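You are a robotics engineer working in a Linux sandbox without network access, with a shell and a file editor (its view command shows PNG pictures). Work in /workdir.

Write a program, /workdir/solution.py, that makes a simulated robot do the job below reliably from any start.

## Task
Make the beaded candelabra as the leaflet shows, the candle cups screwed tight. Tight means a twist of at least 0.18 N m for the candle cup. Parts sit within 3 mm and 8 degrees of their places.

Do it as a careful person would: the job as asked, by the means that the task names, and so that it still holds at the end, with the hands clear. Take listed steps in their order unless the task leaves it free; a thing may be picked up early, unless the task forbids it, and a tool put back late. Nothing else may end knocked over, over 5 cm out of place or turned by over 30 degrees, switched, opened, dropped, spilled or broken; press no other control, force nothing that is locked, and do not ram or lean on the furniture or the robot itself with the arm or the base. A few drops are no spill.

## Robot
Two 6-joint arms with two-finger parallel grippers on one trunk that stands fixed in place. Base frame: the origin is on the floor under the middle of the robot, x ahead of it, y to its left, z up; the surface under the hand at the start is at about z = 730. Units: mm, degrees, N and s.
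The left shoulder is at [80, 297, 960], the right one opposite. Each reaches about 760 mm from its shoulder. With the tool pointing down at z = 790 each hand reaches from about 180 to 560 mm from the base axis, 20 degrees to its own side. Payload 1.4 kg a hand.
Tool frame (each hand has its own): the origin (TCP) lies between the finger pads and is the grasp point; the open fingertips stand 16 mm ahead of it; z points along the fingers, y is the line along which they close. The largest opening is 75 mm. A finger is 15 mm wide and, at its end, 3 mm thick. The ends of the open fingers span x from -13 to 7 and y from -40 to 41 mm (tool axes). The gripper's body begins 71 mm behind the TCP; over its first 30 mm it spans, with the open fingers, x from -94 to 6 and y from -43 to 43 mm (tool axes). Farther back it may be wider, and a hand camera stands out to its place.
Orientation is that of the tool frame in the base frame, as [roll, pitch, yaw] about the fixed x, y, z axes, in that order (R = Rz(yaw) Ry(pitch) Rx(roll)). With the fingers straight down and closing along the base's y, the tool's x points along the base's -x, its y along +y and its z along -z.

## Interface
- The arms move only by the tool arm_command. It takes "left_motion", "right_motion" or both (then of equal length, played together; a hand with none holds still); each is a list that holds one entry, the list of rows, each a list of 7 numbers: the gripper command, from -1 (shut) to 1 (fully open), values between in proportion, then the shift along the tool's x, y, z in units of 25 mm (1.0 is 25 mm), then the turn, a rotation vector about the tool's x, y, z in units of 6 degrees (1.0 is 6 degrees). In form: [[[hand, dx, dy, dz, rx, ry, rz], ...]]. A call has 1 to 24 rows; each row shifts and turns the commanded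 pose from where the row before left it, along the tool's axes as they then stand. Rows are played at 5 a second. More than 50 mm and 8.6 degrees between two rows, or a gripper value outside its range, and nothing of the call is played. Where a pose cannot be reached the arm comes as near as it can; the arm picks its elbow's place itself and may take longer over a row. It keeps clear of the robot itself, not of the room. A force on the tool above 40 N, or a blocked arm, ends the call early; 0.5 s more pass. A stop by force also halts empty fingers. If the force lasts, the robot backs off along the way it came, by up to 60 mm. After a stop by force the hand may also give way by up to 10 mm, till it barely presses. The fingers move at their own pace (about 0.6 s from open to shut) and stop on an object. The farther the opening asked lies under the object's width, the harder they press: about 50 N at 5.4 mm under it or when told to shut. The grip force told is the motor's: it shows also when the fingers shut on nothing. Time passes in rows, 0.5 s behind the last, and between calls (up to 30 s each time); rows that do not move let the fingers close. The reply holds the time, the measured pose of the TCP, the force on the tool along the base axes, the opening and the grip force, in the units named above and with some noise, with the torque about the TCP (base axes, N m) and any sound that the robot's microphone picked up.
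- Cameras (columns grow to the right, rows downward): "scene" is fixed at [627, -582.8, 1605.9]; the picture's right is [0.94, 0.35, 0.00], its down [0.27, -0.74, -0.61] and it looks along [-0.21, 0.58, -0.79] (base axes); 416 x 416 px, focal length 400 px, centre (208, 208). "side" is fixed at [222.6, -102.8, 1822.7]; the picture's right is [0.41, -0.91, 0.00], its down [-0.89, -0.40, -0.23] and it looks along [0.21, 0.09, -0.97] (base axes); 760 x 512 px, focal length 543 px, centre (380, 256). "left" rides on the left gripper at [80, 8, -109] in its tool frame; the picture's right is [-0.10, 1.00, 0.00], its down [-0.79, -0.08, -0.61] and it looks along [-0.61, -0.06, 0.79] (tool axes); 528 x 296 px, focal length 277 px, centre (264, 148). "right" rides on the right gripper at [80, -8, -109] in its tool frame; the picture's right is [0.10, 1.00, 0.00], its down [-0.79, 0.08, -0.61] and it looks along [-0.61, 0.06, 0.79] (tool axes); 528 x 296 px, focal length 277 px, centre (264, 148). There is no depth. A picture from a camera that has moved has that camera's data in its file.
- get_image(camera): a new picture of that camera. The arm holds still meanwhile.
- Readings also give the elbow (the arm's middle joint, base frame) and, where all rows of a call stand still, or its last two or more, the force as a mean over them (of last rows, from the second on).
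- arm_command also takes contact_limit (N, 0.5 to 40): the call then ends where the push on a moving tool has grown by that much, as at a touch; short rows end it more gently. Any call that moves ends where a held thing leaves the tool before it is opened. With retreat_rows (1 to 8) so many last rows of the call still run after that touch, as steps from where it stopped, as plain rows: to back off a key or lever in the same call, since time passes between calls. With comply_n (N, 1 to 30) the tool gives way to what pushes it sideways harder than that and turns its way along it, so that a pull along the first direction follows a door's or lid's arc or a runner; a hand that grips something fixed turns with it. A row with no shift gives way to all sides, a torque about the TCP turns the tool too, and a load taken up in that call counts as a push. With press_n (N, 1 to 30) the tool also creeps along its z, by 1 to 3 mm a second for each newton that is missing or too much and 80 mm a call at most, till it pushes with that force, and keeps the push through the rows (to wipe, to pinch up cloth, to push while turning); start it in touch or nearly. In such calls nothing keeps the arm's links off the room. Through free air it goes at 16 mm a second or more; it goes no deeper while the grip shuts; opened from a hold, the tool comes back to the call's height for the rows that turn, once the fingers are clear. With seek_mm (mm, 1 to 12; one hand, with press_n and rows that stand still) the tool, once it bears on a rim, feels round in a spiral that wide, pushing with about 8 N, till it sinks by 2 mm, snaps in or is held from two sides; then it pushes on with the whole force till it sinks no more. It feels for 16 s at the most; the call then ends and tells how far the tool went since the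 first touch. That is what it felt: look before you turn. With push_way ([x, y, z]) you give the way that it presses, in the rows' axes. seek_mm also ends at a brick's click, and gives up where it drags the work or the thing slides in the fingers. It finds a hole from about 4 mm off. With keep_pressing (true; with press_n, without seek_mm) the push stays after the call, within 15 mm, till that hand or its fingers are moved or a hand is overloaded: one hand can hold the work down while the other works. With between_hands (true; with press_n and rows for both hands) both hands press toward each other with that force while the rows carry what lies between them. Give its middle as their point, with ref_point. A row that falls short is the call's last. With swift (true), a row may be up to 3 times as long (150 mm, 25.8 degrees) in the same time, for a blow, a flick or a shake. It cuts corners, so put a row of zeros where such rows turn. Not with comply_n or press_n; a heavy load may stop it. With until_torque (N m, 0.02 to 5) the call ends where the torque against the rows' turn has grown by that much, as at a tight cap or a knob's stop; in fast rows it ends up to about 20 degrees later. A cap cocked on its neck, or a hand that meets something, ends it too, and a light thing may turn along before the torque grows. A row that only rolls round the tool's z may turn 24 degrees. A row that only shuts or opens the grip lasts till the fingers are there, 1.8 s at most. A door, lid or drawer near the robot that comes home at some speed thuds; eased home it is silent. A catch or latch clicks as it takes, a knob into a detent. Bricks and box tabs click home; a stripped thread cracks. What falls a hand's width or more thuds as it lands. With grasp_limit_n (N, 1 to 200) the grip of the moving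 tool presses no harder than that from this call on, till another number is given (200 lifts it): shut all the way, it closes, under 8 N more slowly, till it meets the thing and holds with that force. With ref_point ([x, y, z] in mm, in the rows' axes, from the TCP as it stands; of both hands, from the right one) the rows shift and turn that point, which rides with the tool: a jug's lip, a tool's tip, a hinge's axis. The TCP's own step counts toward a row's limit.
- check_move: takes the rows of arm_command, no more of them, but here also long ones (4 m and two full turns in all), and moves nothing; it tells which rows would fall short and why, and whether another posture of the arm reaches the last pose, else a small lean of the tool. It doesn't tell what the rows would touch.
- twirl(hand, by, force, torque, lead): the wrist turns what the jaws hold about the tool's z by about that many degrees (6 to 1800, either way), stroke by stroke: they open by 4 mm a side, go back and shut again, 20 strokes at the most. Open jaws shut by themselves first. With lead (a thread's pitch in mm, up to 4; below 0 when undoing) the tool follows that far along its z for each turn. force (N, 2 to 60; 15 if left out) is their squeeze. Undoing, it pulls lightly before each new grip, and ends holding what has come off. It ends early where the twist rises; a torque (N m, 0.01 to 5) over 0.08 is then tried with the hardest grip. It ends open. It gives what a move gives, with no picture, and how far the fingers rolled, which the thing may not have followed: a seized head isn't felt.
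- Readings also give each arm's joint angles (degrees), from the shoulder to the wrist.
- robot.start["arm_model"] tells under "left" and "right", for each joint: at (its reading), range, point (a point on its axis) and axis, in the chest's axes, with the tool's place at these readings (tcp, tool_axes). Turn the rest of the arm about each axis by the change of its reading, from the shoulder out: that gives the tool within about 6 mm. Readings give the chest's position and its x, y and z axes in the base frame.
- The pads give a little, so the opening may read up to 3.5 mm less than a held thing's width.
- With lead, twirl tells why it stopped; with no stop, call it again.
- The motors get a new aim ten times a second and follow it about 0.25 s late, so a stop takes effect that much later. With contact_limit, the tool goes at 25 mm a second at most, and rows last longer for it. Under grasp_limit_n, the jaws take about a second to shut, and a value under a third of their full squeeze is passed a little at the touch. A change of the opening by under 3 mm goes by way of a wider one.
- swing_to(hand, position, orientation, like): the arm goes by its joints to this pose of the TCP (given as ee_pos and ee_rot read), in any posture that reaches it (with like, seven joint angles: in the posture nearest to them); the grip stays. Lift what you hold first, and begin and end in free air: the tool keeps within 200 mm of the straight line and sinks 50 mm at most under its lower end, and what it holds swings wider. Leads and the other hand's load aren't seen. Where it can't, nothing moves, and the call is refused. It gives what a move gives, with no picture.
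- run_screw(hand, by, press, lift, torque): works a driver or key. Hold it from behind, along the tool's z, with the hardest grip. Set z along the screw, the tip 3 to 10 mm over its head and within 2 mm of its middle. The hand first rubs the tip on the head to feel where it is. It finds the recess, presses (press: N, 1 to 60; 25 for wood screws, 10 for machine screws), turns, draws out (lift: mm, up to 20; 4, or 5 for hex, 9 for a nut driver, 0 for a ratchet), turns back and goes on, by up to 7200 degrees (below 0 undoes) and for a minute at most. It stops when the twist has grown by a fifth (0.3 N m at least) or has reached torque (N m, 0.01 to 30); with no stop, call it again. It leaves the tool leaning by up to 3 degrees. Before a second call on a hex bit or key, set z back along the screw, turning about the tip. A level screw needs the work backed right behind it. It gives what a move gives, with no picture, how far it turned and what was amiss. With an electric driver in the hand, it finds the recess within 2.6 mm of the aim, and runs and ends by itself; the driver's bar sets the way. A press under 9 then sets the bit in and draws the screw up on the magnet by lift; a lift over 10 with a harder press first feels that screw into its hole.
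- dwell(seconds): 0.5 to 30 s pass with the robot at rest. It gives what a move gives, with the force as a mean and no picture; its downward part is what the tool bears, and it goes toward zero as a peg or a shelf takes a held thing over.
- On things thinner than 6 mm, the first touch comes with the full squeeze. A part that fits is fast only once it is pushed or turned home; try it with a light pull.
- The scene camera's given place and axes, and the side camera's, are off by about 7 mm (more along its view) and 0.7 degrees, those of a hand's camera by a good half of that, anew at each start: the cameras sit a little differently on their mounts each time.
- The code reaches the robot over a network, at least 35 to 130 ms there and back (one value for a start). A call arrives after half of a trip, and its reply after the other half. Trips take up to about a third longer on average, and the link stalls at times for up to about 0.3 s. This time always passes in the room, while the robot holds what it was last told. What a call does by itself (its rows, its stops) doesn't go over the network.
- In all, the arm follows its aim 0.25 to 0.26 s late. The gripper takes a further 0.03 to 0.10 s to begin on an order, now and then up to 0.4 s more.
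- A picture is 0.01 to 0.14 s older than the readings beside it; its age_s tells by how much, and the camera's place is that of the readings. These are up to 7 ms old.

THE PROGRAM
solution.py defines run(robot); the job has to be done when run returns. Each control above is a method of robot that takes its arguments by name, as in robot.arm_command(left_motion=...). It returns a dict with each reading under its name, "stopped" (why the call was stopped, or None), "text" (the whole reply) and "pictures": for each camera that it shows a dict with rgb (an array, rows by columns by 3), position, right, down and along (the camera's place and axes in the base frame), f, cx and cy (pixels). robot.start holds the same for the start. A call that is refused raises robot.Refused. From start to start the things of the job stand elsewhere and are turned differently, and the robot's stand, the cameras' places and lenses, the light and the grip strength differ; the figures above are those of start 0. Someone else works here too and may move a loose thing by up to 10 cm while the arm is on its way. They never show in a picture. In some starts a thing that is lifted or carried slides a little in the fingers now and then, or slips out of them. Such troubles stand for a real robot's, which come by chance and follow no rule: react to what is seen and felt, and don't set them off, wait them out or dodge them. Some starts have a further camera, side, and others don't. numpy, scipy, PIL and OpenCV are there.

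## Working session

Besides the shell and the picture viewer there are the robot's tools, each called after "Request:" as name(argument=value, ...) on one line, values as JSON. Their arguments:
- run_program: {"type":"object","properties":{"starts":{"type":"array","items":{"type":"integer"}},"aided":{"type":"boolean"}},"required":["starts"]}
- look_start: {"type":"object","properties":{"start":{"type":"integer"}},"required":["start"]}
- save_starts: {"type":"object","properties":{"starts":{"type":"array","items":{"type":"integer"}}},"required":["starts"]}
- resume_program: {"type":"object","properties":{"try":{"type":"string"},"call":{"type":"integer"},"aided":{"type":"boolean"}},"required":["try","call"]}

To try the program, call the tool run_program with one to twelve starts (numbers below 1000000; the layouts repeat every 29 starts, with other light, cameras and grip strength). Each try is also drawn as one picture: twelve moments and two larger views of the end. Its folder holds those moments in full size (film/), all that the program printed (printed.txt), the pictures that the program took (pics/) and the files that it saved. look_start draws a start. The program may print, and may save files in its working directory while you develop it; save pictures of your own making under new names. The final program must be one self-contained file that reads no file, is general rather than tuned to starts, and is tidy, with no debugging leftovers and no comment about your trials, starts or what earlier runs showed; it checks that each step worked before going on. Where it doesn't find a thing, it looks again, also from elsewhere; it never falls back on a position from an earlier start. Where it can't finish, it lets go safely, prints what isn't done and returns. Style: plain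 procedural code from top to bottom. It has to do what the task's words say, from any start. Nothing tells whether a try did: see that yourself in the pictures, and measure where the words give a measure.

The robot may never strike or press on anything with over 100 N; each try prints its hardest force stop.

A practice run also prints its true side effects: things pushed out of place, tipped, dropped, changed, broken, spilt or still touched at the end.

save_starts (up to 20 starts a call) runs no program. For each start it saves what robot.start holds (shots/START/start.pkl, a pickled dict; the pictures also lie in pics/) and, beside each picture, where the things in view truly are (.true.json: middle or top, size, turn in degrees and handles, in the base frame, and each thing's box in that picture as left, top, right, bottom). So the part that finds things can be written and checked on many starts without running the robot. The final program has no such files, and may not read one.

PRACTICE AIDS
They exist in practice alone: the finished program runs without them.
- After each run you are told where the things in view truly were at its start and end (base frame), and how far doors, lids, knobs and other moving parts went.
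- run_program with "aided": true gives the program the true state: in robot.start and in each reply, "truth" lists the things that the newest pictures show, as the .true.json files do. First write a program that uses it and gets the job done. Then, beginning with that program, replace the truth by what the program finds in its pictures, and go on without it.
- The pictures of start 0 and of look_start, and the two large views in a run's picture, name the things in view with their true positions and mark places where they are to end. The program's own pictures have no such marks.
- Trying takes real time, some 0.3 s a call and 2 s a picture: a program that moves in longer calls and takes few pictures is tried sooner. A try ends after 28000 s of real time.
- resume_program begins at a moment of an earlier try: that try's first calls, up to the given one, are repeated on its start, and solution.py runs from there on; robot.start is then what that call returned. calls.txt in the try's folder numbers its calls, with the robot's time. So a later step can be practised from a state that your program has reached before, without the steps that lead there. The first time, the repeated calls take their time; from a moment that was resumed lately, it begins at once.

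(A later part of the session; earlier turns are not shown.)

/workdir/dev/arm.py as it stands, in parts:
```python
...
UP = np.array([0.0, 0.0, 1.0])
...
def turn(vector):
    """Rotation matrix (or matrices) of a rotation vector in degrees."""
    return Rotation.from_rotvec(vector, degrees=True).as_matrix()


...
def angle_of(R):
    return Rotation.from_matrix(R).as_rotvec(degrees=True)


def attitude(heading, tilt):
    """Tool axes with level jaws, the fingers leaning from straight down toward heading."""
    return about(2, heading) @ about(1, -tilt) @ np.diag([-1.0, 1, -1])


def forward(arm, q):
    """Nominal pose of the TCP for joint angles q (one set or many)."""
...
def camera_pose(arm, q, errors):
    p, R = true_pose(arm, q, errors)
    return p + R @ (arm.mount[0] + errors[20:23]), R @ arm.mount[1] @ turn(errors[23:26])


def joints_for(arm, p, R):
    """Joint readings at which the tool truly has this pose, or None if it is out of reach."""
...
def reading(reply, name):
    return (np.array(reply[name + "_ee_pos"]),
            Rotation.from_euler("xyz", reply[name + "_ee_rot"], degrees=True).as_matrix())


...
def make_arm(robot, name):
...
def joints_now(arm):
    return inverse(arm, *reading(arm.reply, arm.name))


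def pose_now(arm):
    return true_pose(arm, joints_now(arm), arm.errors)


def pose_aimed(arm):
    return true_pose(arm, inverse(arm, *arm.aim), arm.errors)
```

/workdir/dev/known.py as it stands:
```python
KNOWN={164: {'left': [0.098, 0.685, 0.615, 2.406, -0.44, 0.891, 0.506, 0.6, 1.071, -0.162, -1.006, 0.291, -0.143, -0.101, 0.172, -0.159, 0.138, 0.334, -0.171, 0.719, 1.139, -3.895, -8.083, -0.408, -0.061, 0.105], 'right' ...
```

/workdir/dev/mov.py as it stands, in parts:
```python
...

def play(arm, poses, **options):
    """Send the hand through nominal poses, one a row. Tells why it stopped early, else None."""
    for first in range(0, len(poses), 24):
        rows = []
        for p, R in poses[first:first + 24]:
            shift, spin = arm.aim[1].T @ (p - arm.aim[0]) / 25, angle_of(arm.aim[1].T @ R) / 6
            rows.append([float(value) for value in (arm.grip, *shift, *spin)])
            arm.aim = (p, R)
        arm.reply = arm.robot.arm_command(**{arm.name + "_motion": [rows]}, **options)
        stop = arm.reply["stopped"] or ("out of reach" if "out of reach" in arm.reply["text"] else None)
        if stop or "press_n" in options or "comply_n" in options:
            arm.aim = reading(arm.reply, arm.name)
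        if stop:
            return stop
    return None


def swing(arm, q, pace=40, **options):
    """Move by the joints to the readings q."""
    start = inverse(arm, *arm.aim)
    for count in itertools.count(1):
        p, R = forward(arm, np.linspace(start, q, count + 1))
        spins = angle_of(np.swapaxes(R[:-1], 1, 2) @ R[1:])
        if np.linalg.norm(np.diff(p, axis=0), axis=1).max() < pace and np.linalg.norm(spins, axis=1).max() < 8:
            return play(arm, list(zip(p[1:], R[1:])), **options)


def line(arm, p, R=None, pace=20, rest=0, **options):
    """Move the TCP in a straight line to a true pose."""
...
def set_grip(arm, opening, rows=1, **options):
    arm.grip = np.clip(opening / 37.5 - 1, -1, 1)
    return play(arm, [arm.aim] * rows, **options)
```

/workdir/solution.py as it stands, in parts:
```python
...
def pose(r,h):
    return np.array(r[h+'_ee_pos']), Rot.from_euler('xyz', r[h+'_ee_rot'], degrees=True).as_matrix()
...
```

View /workdir/pics/a.png

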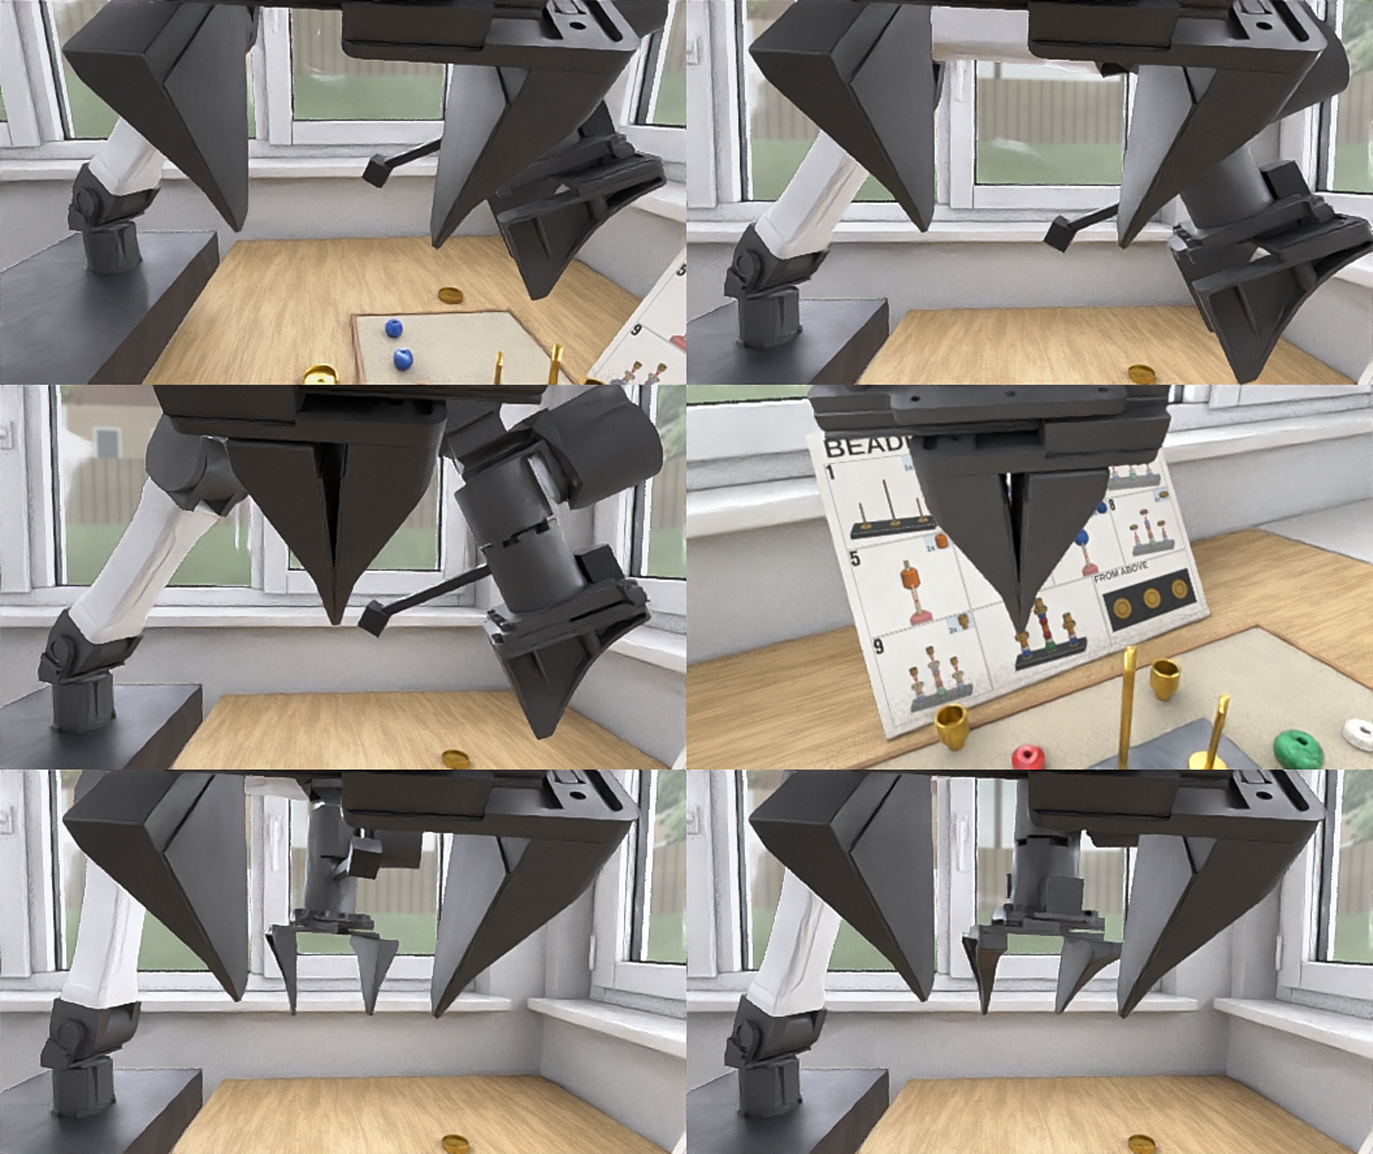

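```bash
cd /workdir; cat > dev/xlib.py <<'E'

import pickle
np.set_printoptions(precision=1,suppress=True,linewidth=200)
LOG=[];OUT=[]
def say(*a):
    OUT.append(' '.join(str(x) for x in a));open('out.txt','w').write('\n'.join(OUT)+'\n')
def st(arm,tag='',stop=None):
    r=arm.reply;p,R=pose_now(arm);n=arm.name
    say(tag,'p',p,'aim-p',pose_aimed(arm)[0]-p,'F',r[n+'_wrist_force'],'M',r[n+'_moment'],'w',r[n+'_width'],'t',r['time'],stop or '',[l for l in r['text'].split('\n') if ':' not in l[:22] or l.split(':')[0].split('_')[0].split()[0] not in('left','right','time','chest')] or '')
def pic(arm,tag,other=None):
    r=arm.robot.get_image(camera=arm.name);p=r['pictures'][arm.name]
    LOG.append(dict(tag=tag,name=arm.name,rgb=p['rgb'],q=joints_now(arm),cam=camera_pose(arm,joints_now(arm),arm.errors),tool=pose_now(arm),truth=r.get('truth'),w=arm.reply[arm.name+'_width'],other=other and pose_now(other)))
    return r.get('truth')
def save(): pickle.dump(LOG,open('log.pkl','wb'))
def setup(robot):
    k=KNOWN[round(robot.start['left_ee_pos'][1])];A=[make_arm(robot,n) for n in('left','right')]
    for a in A: a.errors=np.array(k[a.name])
    return A,k['start']
def head(arm,p): return np.degrees(np.arctan2(p[1]-arm.shoulder[1],p[0]-60))
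def goto(arm,p,R,**k):
    q=joints_for(arm,np.array(p,float),R)
    if q is None: say('UNREACHABLE',p);return 'no'
    return swing(arm,q,**k)
def nearest(T,p,name=''):
    T=[x for x in T if x['name'].startswith(name)]
    return min(T,key=lambda x:np.linalg.norm(np.array(x['centre'])-p)) if T else None
Y0={9:45.,10:-5.3,13:45.5,22:95.3,34:-55.4}
E
cat > dev/e1.py <<'E'
BLUE={9:(456,288,749.5),10:(535,243,749.5),13:(351,144,740.5),22:(535,378,749.5),34:(421,57,749.5)}
def run(robot):
    (L,Rr),s=setup(robot)
    try: body(robot,L,Rr,s)
    finally: save()
def body(robot,L,Rr,s):
    if s in(9,34):
        for t,r,w in ((0,400,0),(15,450,0),(30,500,0),(30,500,75),(45,560,0),(55,600,0),(65,640,0)):
            az=-15;p=np.array([60+r*np.cos(np.radians(az)),-300+r*np.sin(np.radians(az)),800])
            if s==34: p=np.array([60+r*np.cos(np.radians(15)),300+r*np.sin(np.radians(15)),800]);az=15
            a=Rr if s==9 else L
            a.grip=w/37.5-1
            goto(a,p,attitude(az,t));line(a,p-[0,0,(35 if t<50 else 5)],rest=1)
            z=line(a,p-[0,0,70],pace=2,contact_limit=6);st(a,f'touch t{t} w{w}',z)
            line(a,p)
        goto(a,[300,300*a.side,950],attitude(0,0));set_grip(a,75)
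    B=np.array(BLUE[s],float);rod=np.array([530,Y0[s]+78,833.])
    t=30;R=attitude(head(L,B),t);g=B+R[:,2]*-7
    goto(L,np.r_[g[:2],930],R);line(L,g+[0,0,50],rest=1);T=pic(L,'hover');x=nearest(T,B,'blue');B=np.array(x['centre']);say(x);g=B-7*R[:,2]+[0,0,1]
    set_grip(L,50);z=line(L,g,pace=10,rest=2);st(L,'at',z);pic(L,'at')
    set_grip(L,0,4);st(L,'shut');T=pic(L,'shut');say(nearest(T,B,'blue'))
    line(L,g+[0,0,60],rest=1);T=pic(L,'lifted');st(L,'lifted');p,R=pose_now(L);x=nearest(T,p,'blue');say(x,R.T@(x['centre']-p))
    line(L,np.r_[g[:2],900])
    ob=np.array([500,rod[1]-200,905]);goto(Rr,[400,-250,960],attitude(40,20));goto(Rr,ob,attitude(80,25))
    R=attitude(head(L,rod),t);top=rod+[0,0,10.5+10]-7*R[:,2]
    goto(L,top+[0,0,30],R)
    f=np.array([*R[:2,2],0]);f/=np.linalg.norm(f);l=np.cross(UP,f)
    E=[]
    for k in range(3):
        line(L,top+[0,0,8-4*k]+0.33*(k-1)*(f+l),rest=2);T=pic(L,'above');p,R_=pose_now(L);x=nearest(T,p,'blue');E.append(R_.T@(x['centre']-p))
    pic(Rr,'obs',L);E=np.mean(E,0);say('in hand',E,x)
    top=rod+[0,0,10.5+6]-R@E
    for df,dl in((0,0),(1.5,0),(-1.5,0),(3,0),(-3,0),(0,1.5),(0,-1.5),(0,3),(0,-3)):
        p=top+df*f+dl*l;line(L,p+[0,0,8],R);line(L,p,R,rest=1)
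        z=line(L,p-[0,0,20],pace=2,contact_limit=8);st(L,f'try {df} {dl} down {(p-pose_now(L)[0])[2]:.1f}',z)
        T=pic(L,'tried');x=nearest(T,p,'blue');say('   ',x['centre']-rod,x['tilt'])
        q=pose_now(L)[0];line(L,np.r_[q[:2],p[2]],pace=5)
    for df,dl in((3.5,0),(-3.5,0),(0,4)):
        p=top+df*f+dl*l;line(L,p+[0,0,8],R);line(L,p-[0,0,3],R,rest=1)
        z=play(L,[L.aim]*3,press_n=8,seek_mm=5,push_way=[float(v) for v in -L.aim[1][2]]);st(L,f'seek {df} {dl} down {(p-pose_now(L)[0])[2]:.1f}',z)
        T=pic(L,'sought');x=nearest(T,p,'blue');say('   ',x['centre']-rod,x['tilt'])
        if dl==0: q=pose_now(L)[0];line(L,np.r_[q[:2],p[2]],pace=5)
    set_grip(L,45,3);T=pic(L,'released');x=nearest(T,p,'blue');say('   ',x)
    line(L,pose_now(L)[0]+[0,0,90]);pic(L,'end');pic(Rr,'end',L)
E
cat dev/arm.py dev/mov.py dev/known.py dev/xlib.py dev/e1.py > solution.py; python3 -c "import solution"
```

```text
(no output)
```

Request:
run_program(starts=[9,10,34], aided=true)

```text
start 9: the program ran to its end; ended at 186 s after 116 calls; force stops 0; side effects: none; picture: runs/007_start9/film.png
truly, at the start (base frame, mm): blue round bead middle [456.0, 288.0, 749.0], turned -56.0 degrees; white disc bead middle [507.0, -179.0, 745.0], turned 93.0 degrees; orange barrel bead middle [462.0, 155.0, 751.0], turned 36.0 degrees; drip dish middle [583.0, 404.0, 735.0], turned 52.0 degrees; green large round bead middle [515.0, -110.0, 752.0], turned -120.0 degrees; white disc bead middle [376.0, 125.0, 736.0], turned 128.0 degrees; red lantern bead middle [598.0, 84.0, 749.0], turned 95.0 degrees; orange barrel bead middle [437.0, 103.0, 751.0], turned 91.0 degrees; red lantern bead middle [341.0, 55.0, 740.0], turned 85.0 degrees; blue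 round bead middle [455.0, 221.0, 749.0], turned 101.0 degrees; drip dish middle [347.0, 207.0, 735.0], turned 83.0 degrees; blue round bead middle [542.0, -316.0, 740.0], turned -38.0 degrees; white disc bead middle [459.0, 44.0, 745.0], turned 75.0 degrees; orange barrel bead middle [424.0, -32.0, 751.0], turned 90.0 degrees; drip dish middle [425.0, -154.0, 744.0], turned 18.0 degrees; candle cup middle [617.0, -67.0, 757.0], turned 16.0 degrees
truly, at the end (base frame, mm): blue round bead middle [511.0, 132.0, 770.0], turned -75.0 degrees; white disc bead middle [507.0, -179.0, 745.0], turned 93.0 degrees; orange barrel bead middle [462.0, 155.0, 751.0], turned 36.0 degrees; drip dish middle [583.0, 404.0, 735.0], turned 52.0 degrees; green large round bead middle [515.0, -110.0, 752.0], turned -120.0 degrees; white disc bead middle [376.0, 125.0, 736.0], turned 128.0 degrees; red lantern bead middle [598.0, 84.0, 749.0], turned 95.0 degrees; orange barrel bead middle [437.0, 103.0, 751.0], turned 91.0 degrees; red lantern bead middle [341.0, 55.0, 740.0], turned 85.0 degrees; blue round bead middle [455.0, 221.0, 749.0], turned 101.0 degrees; drip dish middle [347.0, 207.0, 735.0], turned 83.0 degrees; blue round bead middle [542.0, -316.0, 740.0], turned -38.0 degrees; white disc bead middle [459.0, 44.0, 745.0], turned 75.0 degrees; orange barrel bead middle [424.0, -32.0, 751.0], turned 90.0 degrees; drip dish middle [425.0, -154.0, 744.0], turned 18.0 degrees; candle cup middle [617.0, -67.0, 757.0], turned 16.0 degrees

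start 10: the program ran to its end; ended at 144 s after 85 calls; force stops 0; side effects: none; picture: runs/007_start10/film.png
truly, at the start (base frame, mm): blue round bead middle [535.0, 243.0, 749.0], turned -60.0 degrees; white disc bead middle [363.0, -105.0, 736.0], turned 128.0 degrees; orange barrel bead middle [313.0, 152.0, 742.0], turned -71.0 degrees; drip dish middle [424.0, 149.0, 744.0], turned -90.0 degrees; green large round bead middle [420.0, -344.0, 743.0], turned 9.0 degrees; white disc bead middle [638.0, 33.0, 745.0], turned -20.0 degrees; red lantern bead middle [287.0, -121.0, 740.0], turned -159.0 degrees; orange barrel bead middle [342.0, 23.0, 742.0], turned -124.0 degrees; red lantern bead middle [484.0, -160.0, 749.0], turned 139.0 degrees; blue round bead middle [553.0, 176.0, 749.0], turned 98.0 degrees; drip dish middle [615.0, 160.0, 744.0], turned -90.0 degrees; blue round bead middle [351.0, -43.0, 740.0], turned -64.0 degrees; white disc bead middle [419.0, -75.0, 745.0], turned -178.0 degrees; orange barrel bead middle [736.0, -308.0, 742.0], turned -70.0 degrees; drip dish middle [542.0, -232.0, 744.0], turned -147.0 degrees; candle cup middle [458.0, -264.0, 757.0], turned 168.0 degrees
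truly, at the end (base frame, mm): blue round bead middle [374.0, 59.0, 743.0], turned -64.0 degrees; white disc bead middle [363.0, -105.0, 736.0], turned 128.0 degrees; orange barrel bead middle [313.0, 152.0, 742.0], turned -71.0 degrees; drip dish middle [425.0, 149.0, 744.0], turned -90.0 degrees; green large round bead middle [420.0, -344.0, 743.0], turned 9.0 degrees; white disc bead middle [638.0, 33.0, 745.0], turned -20.0 degrees; red lantern bead middle [287.0, -121.0, 740.0], turned -159.0 degrees; orange barrel bead middle [342.0, 23.0, 742.0], turned -124.0 degrees; red lantern bead middle [484.0, -160.0, 749.0], turned 139.0 degrees; blue round bead middle [553.0, 176.0, 749.0], turned 98.0 degrees; drip dish middle [615.0, 160.0, 744.0], turned -90.0 degrees; blue round bead middle [351.0, -43.0, 740.0], turned -64.0 degrees; white disc bead middle [419.0, -75.0, 745.0], turned -178.0 degrees; orange barrel bead middle [736.0, -308.0, 742.0], turned -70.0 degrees; drip dish middle [542.0, -232.0, 744.0], turned -147.0 degrees; candle cup middle [458.0, -264.0, 757.0], turned 168.0 degrees

start 34: the program ran to its end; ended at 138 s after 81 calls; force stops 0; side effects: none; picture: runs/007_start34/film.png
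truly, at the start (base frame, mm): blue round bead middle [421.0, 57.0, 749.0], turned 91.0 degrees; white disc bead middle [598.0, -134.0, 745.0], turned 105.0 degrees; orange barrel bead middle [460.0, -159.0, 751.0], turned 133.0 degrees; drip dish middle [346.0, 25.0, 735.0], turned 131.0 degrees; green large round bead middle [597.0, -299.0, 752.0], turned -104.0 degrees; white disc bead middle [743.0, 210.0, 736.0], turned -138.0 degrees; red lantern bead middle [455.0, -337.0, 749.0], turned -113.0 degrees; orange barrel bead middle [373.0, 191.0, 740.0], turned -81.0 degrees; red lantern bead middle [447.0, -96.0, 749.0], turned -103.0 degrees; blue round bead middle [487.0, 133.0, 749.0], turned 31.0 degrees; drip dish middle [635.0, 126.0, 744.0], turned -6.0 degrees; blue round bead middle [638.0, -187.0, 749.0], turned -65.0 degrees; white disc bead middle [438.0, 138.0, 745.0], turned 107.0 degrees; orange barrel bead middle [514.0, -209.0, 751.0], turned 54.0 degrees; drip dish middle [639.0, -404.0, 735.0], turned 35.0 degrees; candle cup middle [397.0, -414.0, 748.0], turned 67.0 degrees
truly, at the end (base frame, mm): blue round bead middle [496.0, 92.0, 749.0], turned 84.0 degrees; white disc bead middle [598.0, -134.0, 745.0], turned 105.0 degrees; orange barrel bead middle [460.0, -159.0, 751.0], turned 133.0 degrees; drip dish middle [346.0, 25.0, 735.0], turned 131.0 degrees; green large round bead middle [597.0, -299.0, 752.0], turned -104.0 degrees; white disc bead middle [743.0, 210.0, 736.0], turned -138.0 degrees; red lantern bead middle [455.0, -337.0, 749.0], turned -113.0 degrees; orange barrel bead middle [373.0, 191.0, 740.0], turned -81.0 degrees; red lantern bead middle [447.0, -96.0, 749.0], turned -103.0 degrees; blue round bead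 middle [487.0, 133.0, 749.0], turned 31.0 degrees; drip dish middle [635.0, 126.0, 744.0], turned -6.0 degrees; blue round bead middle [638.0, -187.0, 749.0], turned -65.0 degrees; white disc bead middle [438.0, 138.0, 745.0], turned 107.0 degrees; orange barrel bead middle [514.0, -209.0, 751.0], turned 54.0 degrees; drip dish middle [639.0, -404.0, 735.0], turned 35.0 degrees; candle cup middle [397.0, -414.0, 748.0], turned 67.0 degrees
```

```bash
cd /workdir; cut -c1-330 runs/007_start9/out.txt; echo; cut -c1-260 runs/007_start10/out.txt | head -30; head -7 runs/007_start34/out.txt | cut -c1-120
```

```text
touch t0 w0 p [ 445.9 -405.   746.3] aim-p [0. 0. 0.] F [0.2, 0.1, 0.9] M [-0.02, 0.01, -0.01] w 0.0 t 7.2 stopped in row 13 (right hand): the force on the tool changed by as much as was asked; the commanded pose now lies on the row's line, as far along as the tool got ["right joints allow a turn about the tool's z of: [120.0, -
touch t15 w0 p [ 495.4 -415.8  747. ] aim-p [0. 0. 0.] F [-0.6, 0.7, 1.4] M [0.02, 0.06, -0.01] w 0.0 t 13.6 stopped in row 12 (right hand): the force on the tool changed by as much as was asked; the commanded pose now lies on the row's line, as far along as the tool got ["right joints allow a turn about the tool's z of: [120.0,
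touch t30 w0 p [ 542.2 -428.8  746.8] aim-p [0. 0. 0.] F [-0.1, 0.4, 1.6] M [0.03, 0.03, 0.02] w 0.0 t 20.1 stopped in row 13 (right hand): the force on the tool changed by as much as was asked; the commanded pose now lies on the row's line, as far along as the tool got ["right joints allow a turn about the tool's z of: [120.0, 
touch t30 w75 p [ 542.5 -429.9  746.6] aim-p [0. 0. 0.] F [-0.5, 0.9, 2.0] M [0.01, 0.06, -0.07] w 74.4 t 26.3 stopped in row 12 (right hand): the force on the tool changed by as much as was asked; the commanded pose now lies on the row's line, as far along as the tool got ["right joints allow a turn about the tool's z of: [120.
touch t45 w0 p [ 600.9 -446.3  745.3] aim-p [0. 0. 0.] F [-1.7, 0.4, 3.0] M [0.03, -0.02, 0.0] w 0.0 t 33.4 stopped in row 13 (right hand): the force on the tool changed by as much as was asked; the commanded pose now lies on the row's line, as far along as the tool got ["right joints allow a turn about the tool's z of: [120.0, 
touch t55 w0 p [ 641.  -453.7  743.1] aim-p [0. 0. 0.] F [-1.8, 0.2, 2.6] M [0.0, 0.03, 0.02] w 0.0 t 43.6 stopped in row 6 (right hand): the force on the tool changed by as much as was asked; the commanded pose now lies on the row's line, as far along as the tool got ["right joints allow a turn about the tool's z of: [120.0, -1
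touch t65 w0 p [ 677.2 -465.5  770.4] aim-p [0. 0. 0.] F [0.1, 0.4, 2.4] M [0.11, 0.41, -0.04] w 0.0 t 50.3 stopped in row 15 (right hand): the force on the tool changed by as much as was asked; the commanded pose now lies on the row's line, as far along as the tool got ["right joints allow a turn about the tool's z of: [110.0, 
{'name': 'blue round bead', 'centre': [456.0, 288.0, 749.0], 'size': [28.0, 26.0, 21.0], 'yaw': -56.0, 'tilt': 0, 'foot_top_z': [739.0, 760.0]}
at p [452.9 287.4 756.9] aim-p [-0.3  0.7 -0.8] F [0.0, 0.7, 1.4] M [-0.01, -0.01, 0.02] w 49.9 t 63.1  ["left joints allow a turn about the tool's z of: [120.0, -120.0]"]
shut p [453.1 287.4 756.5] aim-p [-0.6  0.7 -0.5] F [0.1, 0.4, 3.8] M [0.04, 0.01, 0.02] w 26.0 t 64.9  ["left joints allow a turn about the tool's z of: [120.0, -120.0]"]
{'name': 'blue round bead', 'centre': [456.0, 288.0, 750.0], 'size': [28.0, 26.0, 21.0], 'yaw': -56.0, 'tilt': 0, 'foot_top_z': [739.0, 760.0]}
lifted p [451.3 287.5 815. ] aim-p [1.2 0.6 1. ] F [0.7, 0.4, -1.1] M [0.01, 0.01, 0.03] w 26.0 t 66.6  ["left joints allow a turn about the tool's z of: [120.0, -120.0]"]
{'name': 'blue round bead', 'centre': [454.0, 288.0, 808.0], 'size': [28.0, 26.0, 21.0], 'yaw': -56.0, 'tilt': 0, 'foot_top_z': [797.0, 818.0]} [1.2 0.6 7.4]
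in hand [1.2 1.  6.7] {'name': 'blue round bead', 'centre': [529.0, 123.0, 853.0], 'size': [28.0, 26.0, 21.0], 'yaw': -75.0, 'tilt': 0, 'foot_top_z': [842.0, 863.0]}
try 0 0 down 20.0 p [526.9 122.1 835.9] aim-p [0.6 0.8 0. ] F [-2.6, 0.6, 0.9] M [0.02, 0.02, 0.01] w 26.0 t 81.8  ["left joints allow a turn about the tool's z of: [120.0, -120.0]"]
    [ 0.  0. -4.] 0
try 1.5 0 down 9.1 p [527.9 121.3 846.8] aim-p [0. 0. 0.] F [0.1, 0.8, 1.9] M [-0.01, 0.05, 0.01] w 26.0 t 87.5 stopped in row 8 (left hand): the force on the tool changed by as much as was asked; the commanded pose now lies on the row's line, as far along as the tool got ["left joints allow a turn about the tool's z of: [120.0,
    [1. 0. 7.] 0
try -1.5 0 down 20.0 p [527.  123.4 835.9] aim-p [-0.9 -0.  -0. ] F [-2.8, 1.4, 0.4] M [0.02, 0.0, 0.04] w 26.0 t 93.2  ["left joints allow a turn about the tool's z of: [120.0, -120.0]"]
    [ 0.  1. -4.] 1
try 3 0 down 7.5 p [530.7 121.7 848.4] aim-p [0. 0. 0.] F [-0.8, 0.3, 0.9] M [-0.01, 0.05, 0.0] w 26.0 t 98.4 stopped in row 6 (left hand): the force on the tool changed by as much as was asked; the commanded pose now lies on the row's line, as far along as the tool got ["left joints allow a turn about the tool's z of: [120.0, -
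    [ 3. -1.  9.] 0
try -3 0 down 7.0 p [524.5 124.1 848.9] aim-p [0. 0. 0.] F [-3.4, 2.0, -0.2] M [0.0, -0.04, 0.01] w 26.0 t 103.1 stopped in row 7 (left hand): the force on the tool changed by as much as was asked; the commanded pose now lies on the row's line, as far along as the tool got ["left joints allow a turn about the tool's z of: [120.0
    [-3.  2.  9.] 0
try 0 1.5 down 20.1 p [527.7 123.9 835.8] aim-p [0.3 0.4 0.1] F [0.2, -1.4, 1.6] M [0.0, 0.03, 0.04] w 26.0 t 108.6  ["left joints allow a turn about the tool's z of: [120.0, -120.0]"]
    [ 0.  1. -4.] 0
try 0 -1.5 down 20.3 p [526.7 122.3 835.6] aim-p [ 0.3 -0.8  0.3] F [-0.5, -0.8, 0.7] M [-0.01, 0.04, -0.01] w 26.0 t 114.6  ["left joints allow a turn about the tool's z of: [120.0, -120.0]"]
    [ 0.  1. -4.] 0
try 0 3 down 7.3 p [527.8 125.3 848.6] aim-p [0. 0. 0.] F [1.0, -0.4, 2.1] M [0.01, 0.04, 0.01] w 26.0 t 120.0 stopped in row 7 (left hand): the force on the tool changed by as much as was asked; the commanded pose now lies on the row's line, as far along as the tool got ["left joints allow a turn about the tool's z of: [120.0, 
    [1. 3. 9.] 0
try 0 -3 down 20.2 p [526.8 120.9 835.7] aim-p [-0.4 -0.8  0.2] F [0.1, -0.4, 0.2] M [0.01, 0.06, 0.02] w 26.0 t 125.4  ["left joints allow a turn about the tool's z of: [120.0, -120.0]"]
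    [ 0.  0. -4.] 0
seek 3.5 0 down 8.8 p [528.4 118.3 847.1] aim-p [0. 0. 0.] F [3.5, 0.5, 5.9] M [0.05, -0.02, 0.04] w 26.0 t 146.2  ["left joints allow a turn about the tool's z of: [120.0, -110.0]", 'the left tool went since the first touch: [-0.6, -1.1, 0.1]']
    [ 4. -1.  9.] 5
seek -3.5 0 down 81.2 p [494.7 124.7 774.7] aim-p [0. 0. 0.] F [1.7, -0.3, 8.3] M [0.18, -0.04, 0.0] w 26.0 t 170.0  ["left joints allow a turn about the tool's z of: [120.0, -120.0]", 'the left tool went since the first touch: [0.2, -1.3, -0.7]']
    [-31.   4. -64.] 2
seek 0 4 down 76.7 p [512.  130.2 779.2] aim-p [0. 0. 0.] F [-0.5, 0.0, 1.2] M [0.05, 0.04, 0.03] w 26.0 t 182.3 stopped in row 3 (left hand): it sank and bears again, or is held from two sides; the commanded pose is now the measured one ["left joints allow a turn about the tool's z of: [120.0, -120.0]", 'the left tool went sinc
    [-16.   8. -61.] 5
    {'name': 'blue round bead', 'centre': [511.0, 132.0, 770.0], 'size': [28.0, 26.0, 21.0], 'yaw': -75.0, 'tilt': 12, 'foot_top_z': [756.0, 784.0]}

{'name': 'blue round bead', 'centre': [535.0, 243.0, 749.0], 'size': [28.0, 26.0, 21.0], 'yaw': -60.0, 'tilt': 0, 'foot_top_z': [739.0, 760.0]}
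at p [530.9 244.5 756.7] aim-p [ 0.7 -1.  -0.6] F [-1.3, 0.4, 1.3] M [0.0, 0.02, 0.0] w 50.2 t 7.2  ["left joints allow a turn about the tool's z of: [120.0, -120.0]"]
shut p [531.1 244.3 756.8] aim-p [ 0.5 -0.9 -0.7] F [-0.5, 0.5, 1.6] M [0.03, 0.03, 0.01] w 26.2 t 8.8  ["left joints allow a turn about the tool's z of: [120.0, -120.0]"]
{'name': 'blue round bead', 'centre': [535.0, 242.0, 750.0], 'size': [28.0, 26.0, 21.0], 'yaw': -60.0, 'tilt': 1, 'foot_top_z': [739.0, 760.0]}
lifted p [531.  243.4 814.9] aim-p [0.5 0.1 1.2] F [1.3, 0.2, -1.3] M [0.04, -0.02, 0.0] w 26.2 t 10.4  ["left joints allow a turn about the tool's z of: [120.0, -120.0]"]
{'name': 'blue round bead', 'centre': [535.0, 242.0, 807.0], 'size': [28.0, 26.0, 21.0], 'yaw': -60.0, 'tilt': 1, 'foot_top_z': [796.0, 818.0]} [ 0.3 -0.9  8.9]
in hand [ 0.  -1.5  8.8] {'name': 'blue round bead', 'centre': [530.0, 72.0, 851.0], 'size': [28.0, 26.0, 21.0], 'yaw': -79.0, 'tilt': 1, 'foot_top_z': [841.0, 862.0]}
try 0 0 down 18.4 p [525.9  76.4 838.7] aim-p [ 0.8 -0.4 -1.6] F [0.7, -0.1, 0.7] M [0.03, 0.01, 0.03] w 26.2 t 25.7  ["left joints allow a turn about the tool's z of: [110.0, -120.0]"]
    [ 0.   0.3 -1. ] 1
try 1.5 0 down 18.2 p [527.   76.1 839. ] aim-p [ 1.1 -0.8 -1.8] F [0.7, -1.3, -0.1] M [0.0, 0.03, -0.01] w 26.2 t 31.9  ["left joints allow a turn about the tool's z of: [110.0, -120.0]"]
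    [ 0.   0.3 -2. ] 1
try -1.5 0 down 7.9 p [523.3  76.5 849.2] aim-p [0. 0. 0.] F [1.1, -0.6, 2.3] M [0.03, 0.04, 0.0] w 26.2 t 37.7 stopped in row 9 (left hand): the force on the tool changed by as much as was asked; the commanded pose now lies on the row's line, as far along as 
    [-2.   1.3  9. ] 1
try 3 0 down 7.7 p [529.4  75.9 849.4] aim-p [0. 0. 0.] F [-0.8, 0.5, -0.3] M [0.0, 0.01, -0.03] w 26.2 t 42.9 stopped in row 9 (left hand): the force on the tool changed by as much as was asked; the commanded pose now lies on the row's line, as far along as t
    [ 2.  -0.7  9. ] 1
try -3 0 down 18.7 p [525.3  75.8 838.4] aim-p [-1.3  1.5 -1.3] F [-0.8, 1.0, 0.3] M [0.01, -0.01, 0.03] w 26.2 t 48.5  ["left joints allow a turn about the tool's z of: [110.0, -120.0]"]
    [-1.   0.3 -2. ] 1
try 0 1.5 down 18.4 p [527.2  76.5 838.7] aim-p [ 0.1  0.8 -1.6] F [-0.6, 0.2, 0.7] M [0.02, 0.02, -0.05] w 26.2 t 54.7  ["left joints allow a turn about the tool's z of: [110.0, -120.0]"]
    [ 0.   0.3 -2. ] 1
try 0 -1.5 down 18.2 p [525.1  74.7 838.9] aim-p [ 0.9 -0.1 -1.8] F [0.6, -0.1, 0.2] M [0.01, 0.04, 0.0] w 26.2 t 60.8  ["left joints allow a turn about the tool's z of: [110.0, -120.0]"]
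    [-1.   0.3 -1. ] 1
try 0 3 down 17.6 p [527.   76.7 839.5] aim-p [ 1.   2.  -2.4] F [0.2, 1.0, 0.5] M [0.03, 0.02, 0.0] w 26.2 t 67.0  ["left joints allow a turn about the tool's z of: [110.0, -120.0]"]
    [ 0.   0.3 -1. ] 1
try 0 -3 down 7.9 p [523.5  72.4 849.2] aim-p [0. 0. 0.] F [0.1, -0.2, 2.3] M [-0.03, -0.01, 0.05] w 26.2 t 73.0 stopped in row 9 (left hand): the force on the tool changed by as much as was asked; the commanded pose now lies on the row's line, as far along as
    [-3.  -3.7  9. ] 1
seek 3.5 0 down 9.4 p [526.   70.  847.8] aim-p [0. 0. 0.] F [3.5, -0.1, 5.5] M [0.04, -0.05, 0.01] w 26.2 t 93.1  ["left joints allow a turn about the tool's z of: [120.0, -120.0]", 'the left tool went since the first touch: [-0.8, -1.2, -0.2]']
    [ 3.  -3.7  9. ] 4
seek -3.5 0 down 81.7 p [496.3  75.1 775.5] aim-p [0. 0. 0.] F [2.3, 3.8, 6.3] M [0.01, -0.11, -0.04] w 26.2 t 117.2  ["left joints allow a turn about the tool's z of: [120.0, -120.0]", 'the left tool went since the first touch: [0.5, -1.5, -0.5]']
    [-28.    2.3 -64. ] 4
seek 0 4 down 10.2 p [515.1  74.1 846.9] aim-p [0. 0. 0.] F [5.9, -1.4, 5.5] M [0.03, -0.13, 0.03] w 26.2 t 140.2  ["left joints allow a turn about the tool's z of: [120.0, -120.0]", 'the left tool went since the first touch: [-1.6, -1.3, -1.3]']
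touch t0 w0 p [446.1 403.3 746.3] aim-p [0. 0. 0.] F [0.4, 0.2, 1.4] M [-0.01, 0.01, -0.03] w 0.0 t 7.2 stopped in row 1
touch t15 w0 p [495.8 416.9 747.6] aim-p [0. 0. 0.] F [0.5, 0.3, 1.0] M [-0.03, 0.05, 0.03] w 0.0 t 13.6 stopped in row 
touch t30 w0 p [542.8 428.4 747.7] aim-p [0. 0. 0.] F [-1.2, -1.0, 1.6] M [-0.01, -0.02, -0.04] w 0.0 t 20.0 stopped in 
touch t30 w75 p [542.8 430.  748.1] aim-p [0. 0. 0.] F [0.9, 0.1, 0.9] M [0.1, 0.1, -0.03] w 75.0 t 26.8 stopped in row 
touch t45 w0 p [601.  444.8 747. ] aim-p [0. 0. 0.] F [1.5, 0.8, 1.4] M [0.0, 0.05, -0.01] w 0.0 t 33.8 stopped in row 1
touch t55 w0 p [641.8 455.  746.1] aim-p [0. 0. 0.] F [1.6, 0.6, -0.5] M [-0.01, 0.01, 0.01] w 0.0 t 43.7 stopped in row
touch t65 w0 p [677.9 464.1 770.6] aim-p [0. 0. 0.] F [1.8, 1.2, 1.5] M [-0.15, 0.45, -0.01] w 0.0 t 50.4 stopped in row
```

```bash
cd /workdir; python3 - <<'E'
s=open('dev/mov.py').read()
a=s.index('def play');b=s.index('def swing')
s=s[:a]+'''def play(arm, poses, **options):
    """Send the hand through nominal poses, one a row. Tells why it stopped early, else None."""
    for first in range(0, len(poses), 24):
        path = [arm.aim] + poses[first:first + 24]
        rows = [[float(value) for value in (arm.grip, *R0.T @ (p1 - p0) / 25, *angle_of(R0.T @ R1) / 6)]
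                for (p0, R0), (p1, R1) in zip(path, path[1:])]
        arm.reply = arm.robot.arm_command(**{arm.name + "_motion": [rows]}, **options)
        stop = arm.reply["stopped"] or ("out of reach" if "out of reach" in arm.reply["text"] else None)
        arm.aim = path[-1]
        if stop:
            arm.aim = reading(arm.reply, arm.name)
            if "on the row's line" in stop:
                arm.aim = nearest_on(path, arm.aim)
            return stop
    return None


def nearest_on(path, pose):
    """The pose along a path of poses that lies nearest to the given one."""
    steps = [(p0 + (p1 - p0) * s, R0 @ turn(angle_of(R0.T @ R1) * s))
             for (p0, R0), (p1, R1) in zip(path, path[1:]) for s in np.linspace(0, 1, 21)]
    return min(steps, key=lambda step: np.sum((step[0] - pose[0]) ** 2) + 1e4 * np.sum((step[1] - pose[1]) ** 2))


'''+s[b:]
open('dev/mov.py','w').write(s)
s=open('dev/xlib.py').read()
s=s.replace("""stop or '',[l for l in r['text'].split('\\n') if ':' not in l[:22] or l.split(':')[0].split('_')[0].split()[0] not in('left','right','time','chest')] or '')""","""(stop or '').replace('the commanded pose','CP').replace('the force on the tool changed by as much as was asked','CONTACT').replace("now lies on the row's line, as far along as the tool got",'line')[15:],[l for l in r['text'].split('\\n') if not l.startswith(('left','right','time','chest','stopped'))] or '')""")
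open('dev/xlib.py','w').write(s)
E
cat > dev/e2.py <<'E'
CUP={9:(617,-67,757),10:(458,-264,757),22:(425,-134,757),34:(397,-414,748)}
def run(robot):
    (L,Rr),s=setup(robot)
    try: body(robot,Rr,L,s)
    finally: save()
def body(robot,A,O,s):
    B=np.array(CUP[s],float);rod=np.array([529.7,Y0[s]-78,833.])
    t=30;R=attitude(head(A,B),t);g=B+[0,0,8]-3*R[:,2]
    goto(A,np.r_[g[:2],930],R) and goto(A,np.r_[g[:2],860],R);line(A,g+[0,0,50],rest=1);T=pic(A,'hover');x=nearest(T,B,'cand');B=np.array(x['centre']);g=B+[0,0,8]-3*R[:,2]
    set_grip(A,50);z=line(A,g,pace=10,rest=2);pic(A,'at')
    set_grip(A,0,4);st(A,'shut');pic(A,'shut')
    line(A,g+[0,0,90],rest=1)
    goto(O,[400,250,960],attitude(-40,20));goto(O,[480,rod[1]+260,925],attitude(-70,20))
    h0=head(A,rod);R=attitude(h0,t);top=rod+[0,0,26+10]-3*R[:,2]
    goto(A,top+[0,0,30],R)
    f=np.array([*R[:2,2],0]);f/=np.linalg.norm(f);l=np.cross(UP,f)
    E=[]
    for k in range(3):
        line(A,top+[0,0,8-4*k]+0.33*(k-1)*(f+l),rest=2);T=pic(A,'above');p,R_=pose_now(A);x=nearest(T,p,'cand');E.append(R_.T@(x['centre']-p))
    pic(O,'obs',A);E=np.mean(E,0);say('in hand',E,x)
    top=rod+[0,0,18+6]-R@E
    for df,dl in((3,0),(-3,0),(0,3),(1.5,0),(-1.5,0),(0,0)):
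        p=top+df*f+dl*l;line(A,p+[0,0,8],R);line(A,p,R,rest=1)
        z=line(A,p-[0,0,24],pace=2,contact_limit=8);st(A,f'try {df} {dl} down {(p-pose_now(A)[0])[2]:.1f}',z)
        T=pic(A,'tried');x=nearest(T,p,'cand');say('   ',x['centre']-rod,x['tilt'])
        if df or dl: q=pose_now(A)[0];line(A,np.r_[q[:2],p[2]],pace=5);st(A,'up')
    pic(O,'obs',A)
    def arc(h1,dz=0,**k):
        p,R=pose_aimed(A);a=np.degrees(np.arctan2(R[1,2],R[0,2]));c=p+R@E;n=int(abs(h1-a)/7)+1;path=[]
        for i in range(1,n+1):
            Ri=attitude(a+(h1-a)*i/n,t);q=joints_for(A,np.r_[rod[:2],c[2]+dz*i/n]-Ri@E,Ri)
            if q is None: say('arc short',i,n);break
            path.append(forward(A,q))
        return play(A,path+path[-1:]*2,**k)
    def rep(tag,z):
        st(A,tag,z);T=pic(A,tag);x=nearest(T,rod,'cand');say('   ',x['centre']-rod,'yaw',x['yaw'],'tilt',x['tilt'],{k:v for k,v in x.items() if k not in('centre','yaw','tilt','name','size','foot_top_z')})
    z=arc(h0-45,-3,until_torque=0.25);rep('first',z)
    for k in range(22):
        set_grip(A,38,2);z=arc(h0+45,0.5 if k else 3);set_grip(A,0,3)
        z=arc(h0-45,-1,until_torque=0.25);rep(f'stroke {k}',z)
        if z and k>1: break
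    set_grip(A,45,3);rep('released',None)
    line(A,pose_now(A)[0]+[0,0,70]);pic(A,'end');pic(O,'end',A)
E
cat dev/arm.py dev/mov.py dev/known.py dev/xlib.py dev/e2.py > solution.py; python3 -c "import solution"
```

```text
(no output)
```

Request:
run_program(starts=[10,34], aided=true)

```text
start 10: the program ran to its end; ended at 212 s after 136 calls; force stops 0; side effects: none; picture: runs/008_start10/film.png
truly, at the start (base frame, mm): blue round bead middle [535.0, 243.0, 749.0], turned -60.0 degrees; white disc bead middle [363.0, -105.0, 736.0], turned 128.0 degrees; orange barrel bead middle [313.0, 152.0, 742.0], turned -71.0 degrees; drip dish middle [424.0, 149.0, 744.0], turned -90.0 degrees; green large round bead middle [420.0, -344.0, 743.0], turned 9.0 degrees; white disc bead middle [638.0, 33.0, 745.0], turned -20.0 degrees; red lantern bead middle [287.0, -121.0, 740.0], turned -159.0 degrees; orange barrel bead middle [342.0, 23.0, 742.0], turned -124.0 degrees; red lantern bead middle [484.0, -160.0, 749.0], turned 139.0 degrees; blue round bead middle [553.0, 176.0, 749.0], turned 98.0 degrees; drip dish middle [615.0, 160.0, 744.0], turned -90.0 degrees; blue round bead middle [351.0, -43.0, 740.0], turned -64.0 degrees; white disc bead middle [419.0, -75.0, 745.0], turned -178.0 degrees; orange barrel bead middle [736.0, -308.0, 742.0], turned -70.0 degrees; drip dish middle [542.0, -232.0, 744.0], turned -147.0 degrees; candle cup middle [458.0, -264.0, 757.0], turned 168.0 degrees
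truly, at the end (base frame, mm): blue round bead middle [535.0, 243.0, 749.0], turned -60.0 degrees; white disc bead middle [363.0, -105.0, 736.0], turned 128.0 degrees; orange barrel bead middle [313.0, 152.0, 742.0], turned -71.0 degrees; drip dish middle [425.0, 149.0, 744.0], turned -90.0 degrees; green large round bead middle [420.0, -344.0, 743.0], turned 9.0 degrees; white disc bead middle [638.0, 33.0, 745.0], turned -20.0 degrees; red lantern bead middle [287.0, -121.0, 740.0], turned -159.0 degrees; orange barrel bead middle [342.0, 23.0, 742.0], turned -124.0 degrees; red lantern bead middle [484.0, -160.0, 749.0], turned 139.0 degrees; blue round bead middle [553.0, 176.0, 749.0], turned 98.0 degrees; drip dish middle [615.0, 160.0, 744.0], turned -90.0 degrees; blue round bead middle [351.0, -43.0, 740.0], turned -64.0 degrees; white disc bead middle [419.0, -75.0, 745.0], turned -178.0 degrees; orange barrel bead middle [736.0, -308.0, 742.0], turned -70.0 degrees; drip dish middle [542.0, -232.0, 744.0], turned -147.0 degrees; candle cup middle [528.0, -83.0, 839.0], turned -173.0 degrees

start 34: the program ran to its end; ended at 279 s after 166 calls; force stops 0; side effects: none; picture: runs/008_start34/film.png
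truly, at the start (base frame, mm): blue round bead middle [421.0, 57.0, 749.0], turned 91.0 degrees; white disc bead middle [598.0, -134.0, 745.0], turned 105.0 degrees; orange barrel bead middle [460.0, -159.0, 751.0], turned 133.0 degrees; drip dish middle [346.0, 25.0, 735.0], turned 131.0 degrees; green large round bead middle [597.0, -299.0, 752.0], turned -104.0 degrees; white disc bead middle [743.0, 210.0, 736.0], turned -138.0 degrees; red lantern bead middle [455.0, -337.0, 749.0], turned -113.0 degrees; orange barrel bead middle [373.0, 191.0, 740.0], turned -81.0 degrees; red lantern bead middle [447.0, -96.0, 749.0], turned -103.0 degrees; blue round bead middle [487.0, 133.0, 749.0], turned 31.0 degrees; drip dish middle [635.0, 126.0, 744.0], turned -6.0 degrees; blue round bead middle [638.0, -187.0, 749.0], turned -65.0 degrees; white disc bead middle [438.0, 138.0, 745.0], turned 107.0 degrees; orange barrel bead middle [514.0, -209.0, 751.0], turned 54.0 degrees; drip dish middle [639.0, -404.0, 735.0], turned 35.0 degrees; candle cup middle [397.0, -414.0, 748.0], turned 67.0 degrees
truly, at the end (base frame, mm): blue round bead middle [421.0, 57.0, 749.0], turned 91.0 degrees; white disc bead middle [598.0, -134.0, 745.0], turned 105.0 degrees; orange barrel bead middle [460.0, -159.0, 751.0], turned 133.0 degrees; drip dish middle [346.0, 25.0, 735.0], turned 131.0 degrees; green large round bead middle [597.0, -299.0, 752.0], turned -104.0 degrees; white disc bead middle [743.0, 210.0, 736.0], turned -138.0 degrees; red lantern bead middle [455.0, -337.0, 749.0], turned -113.0 degrees; orange barrel bead middle [373.0, 191.0, 740.0], turned -81.0 degrees; red lantern bead middle [447.0, -96.0, 749.0], turned -103.0 degrees; blue round bead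 middle [487.0, 133.0, 749.0], turned 31.0 degrees; drip dish middle [635.0, 126.0, 744.0], turned -6.0 degrees; blue round bead middle [638.0, -187.0, 749.0], turned -64.0 degrees; white disc bead middle [438.0, 138.0, 745.0], turned 107.0 degrees; orange barrel bead middle [514.0, -209.0, 751.0], turned 54.0 degrees; drip dish middle [639.0, -404.0, 735.0], turned 35.0 degrees; candle cup middle [543.0, -145.0, 771.0], turned 57.0 degrees
```

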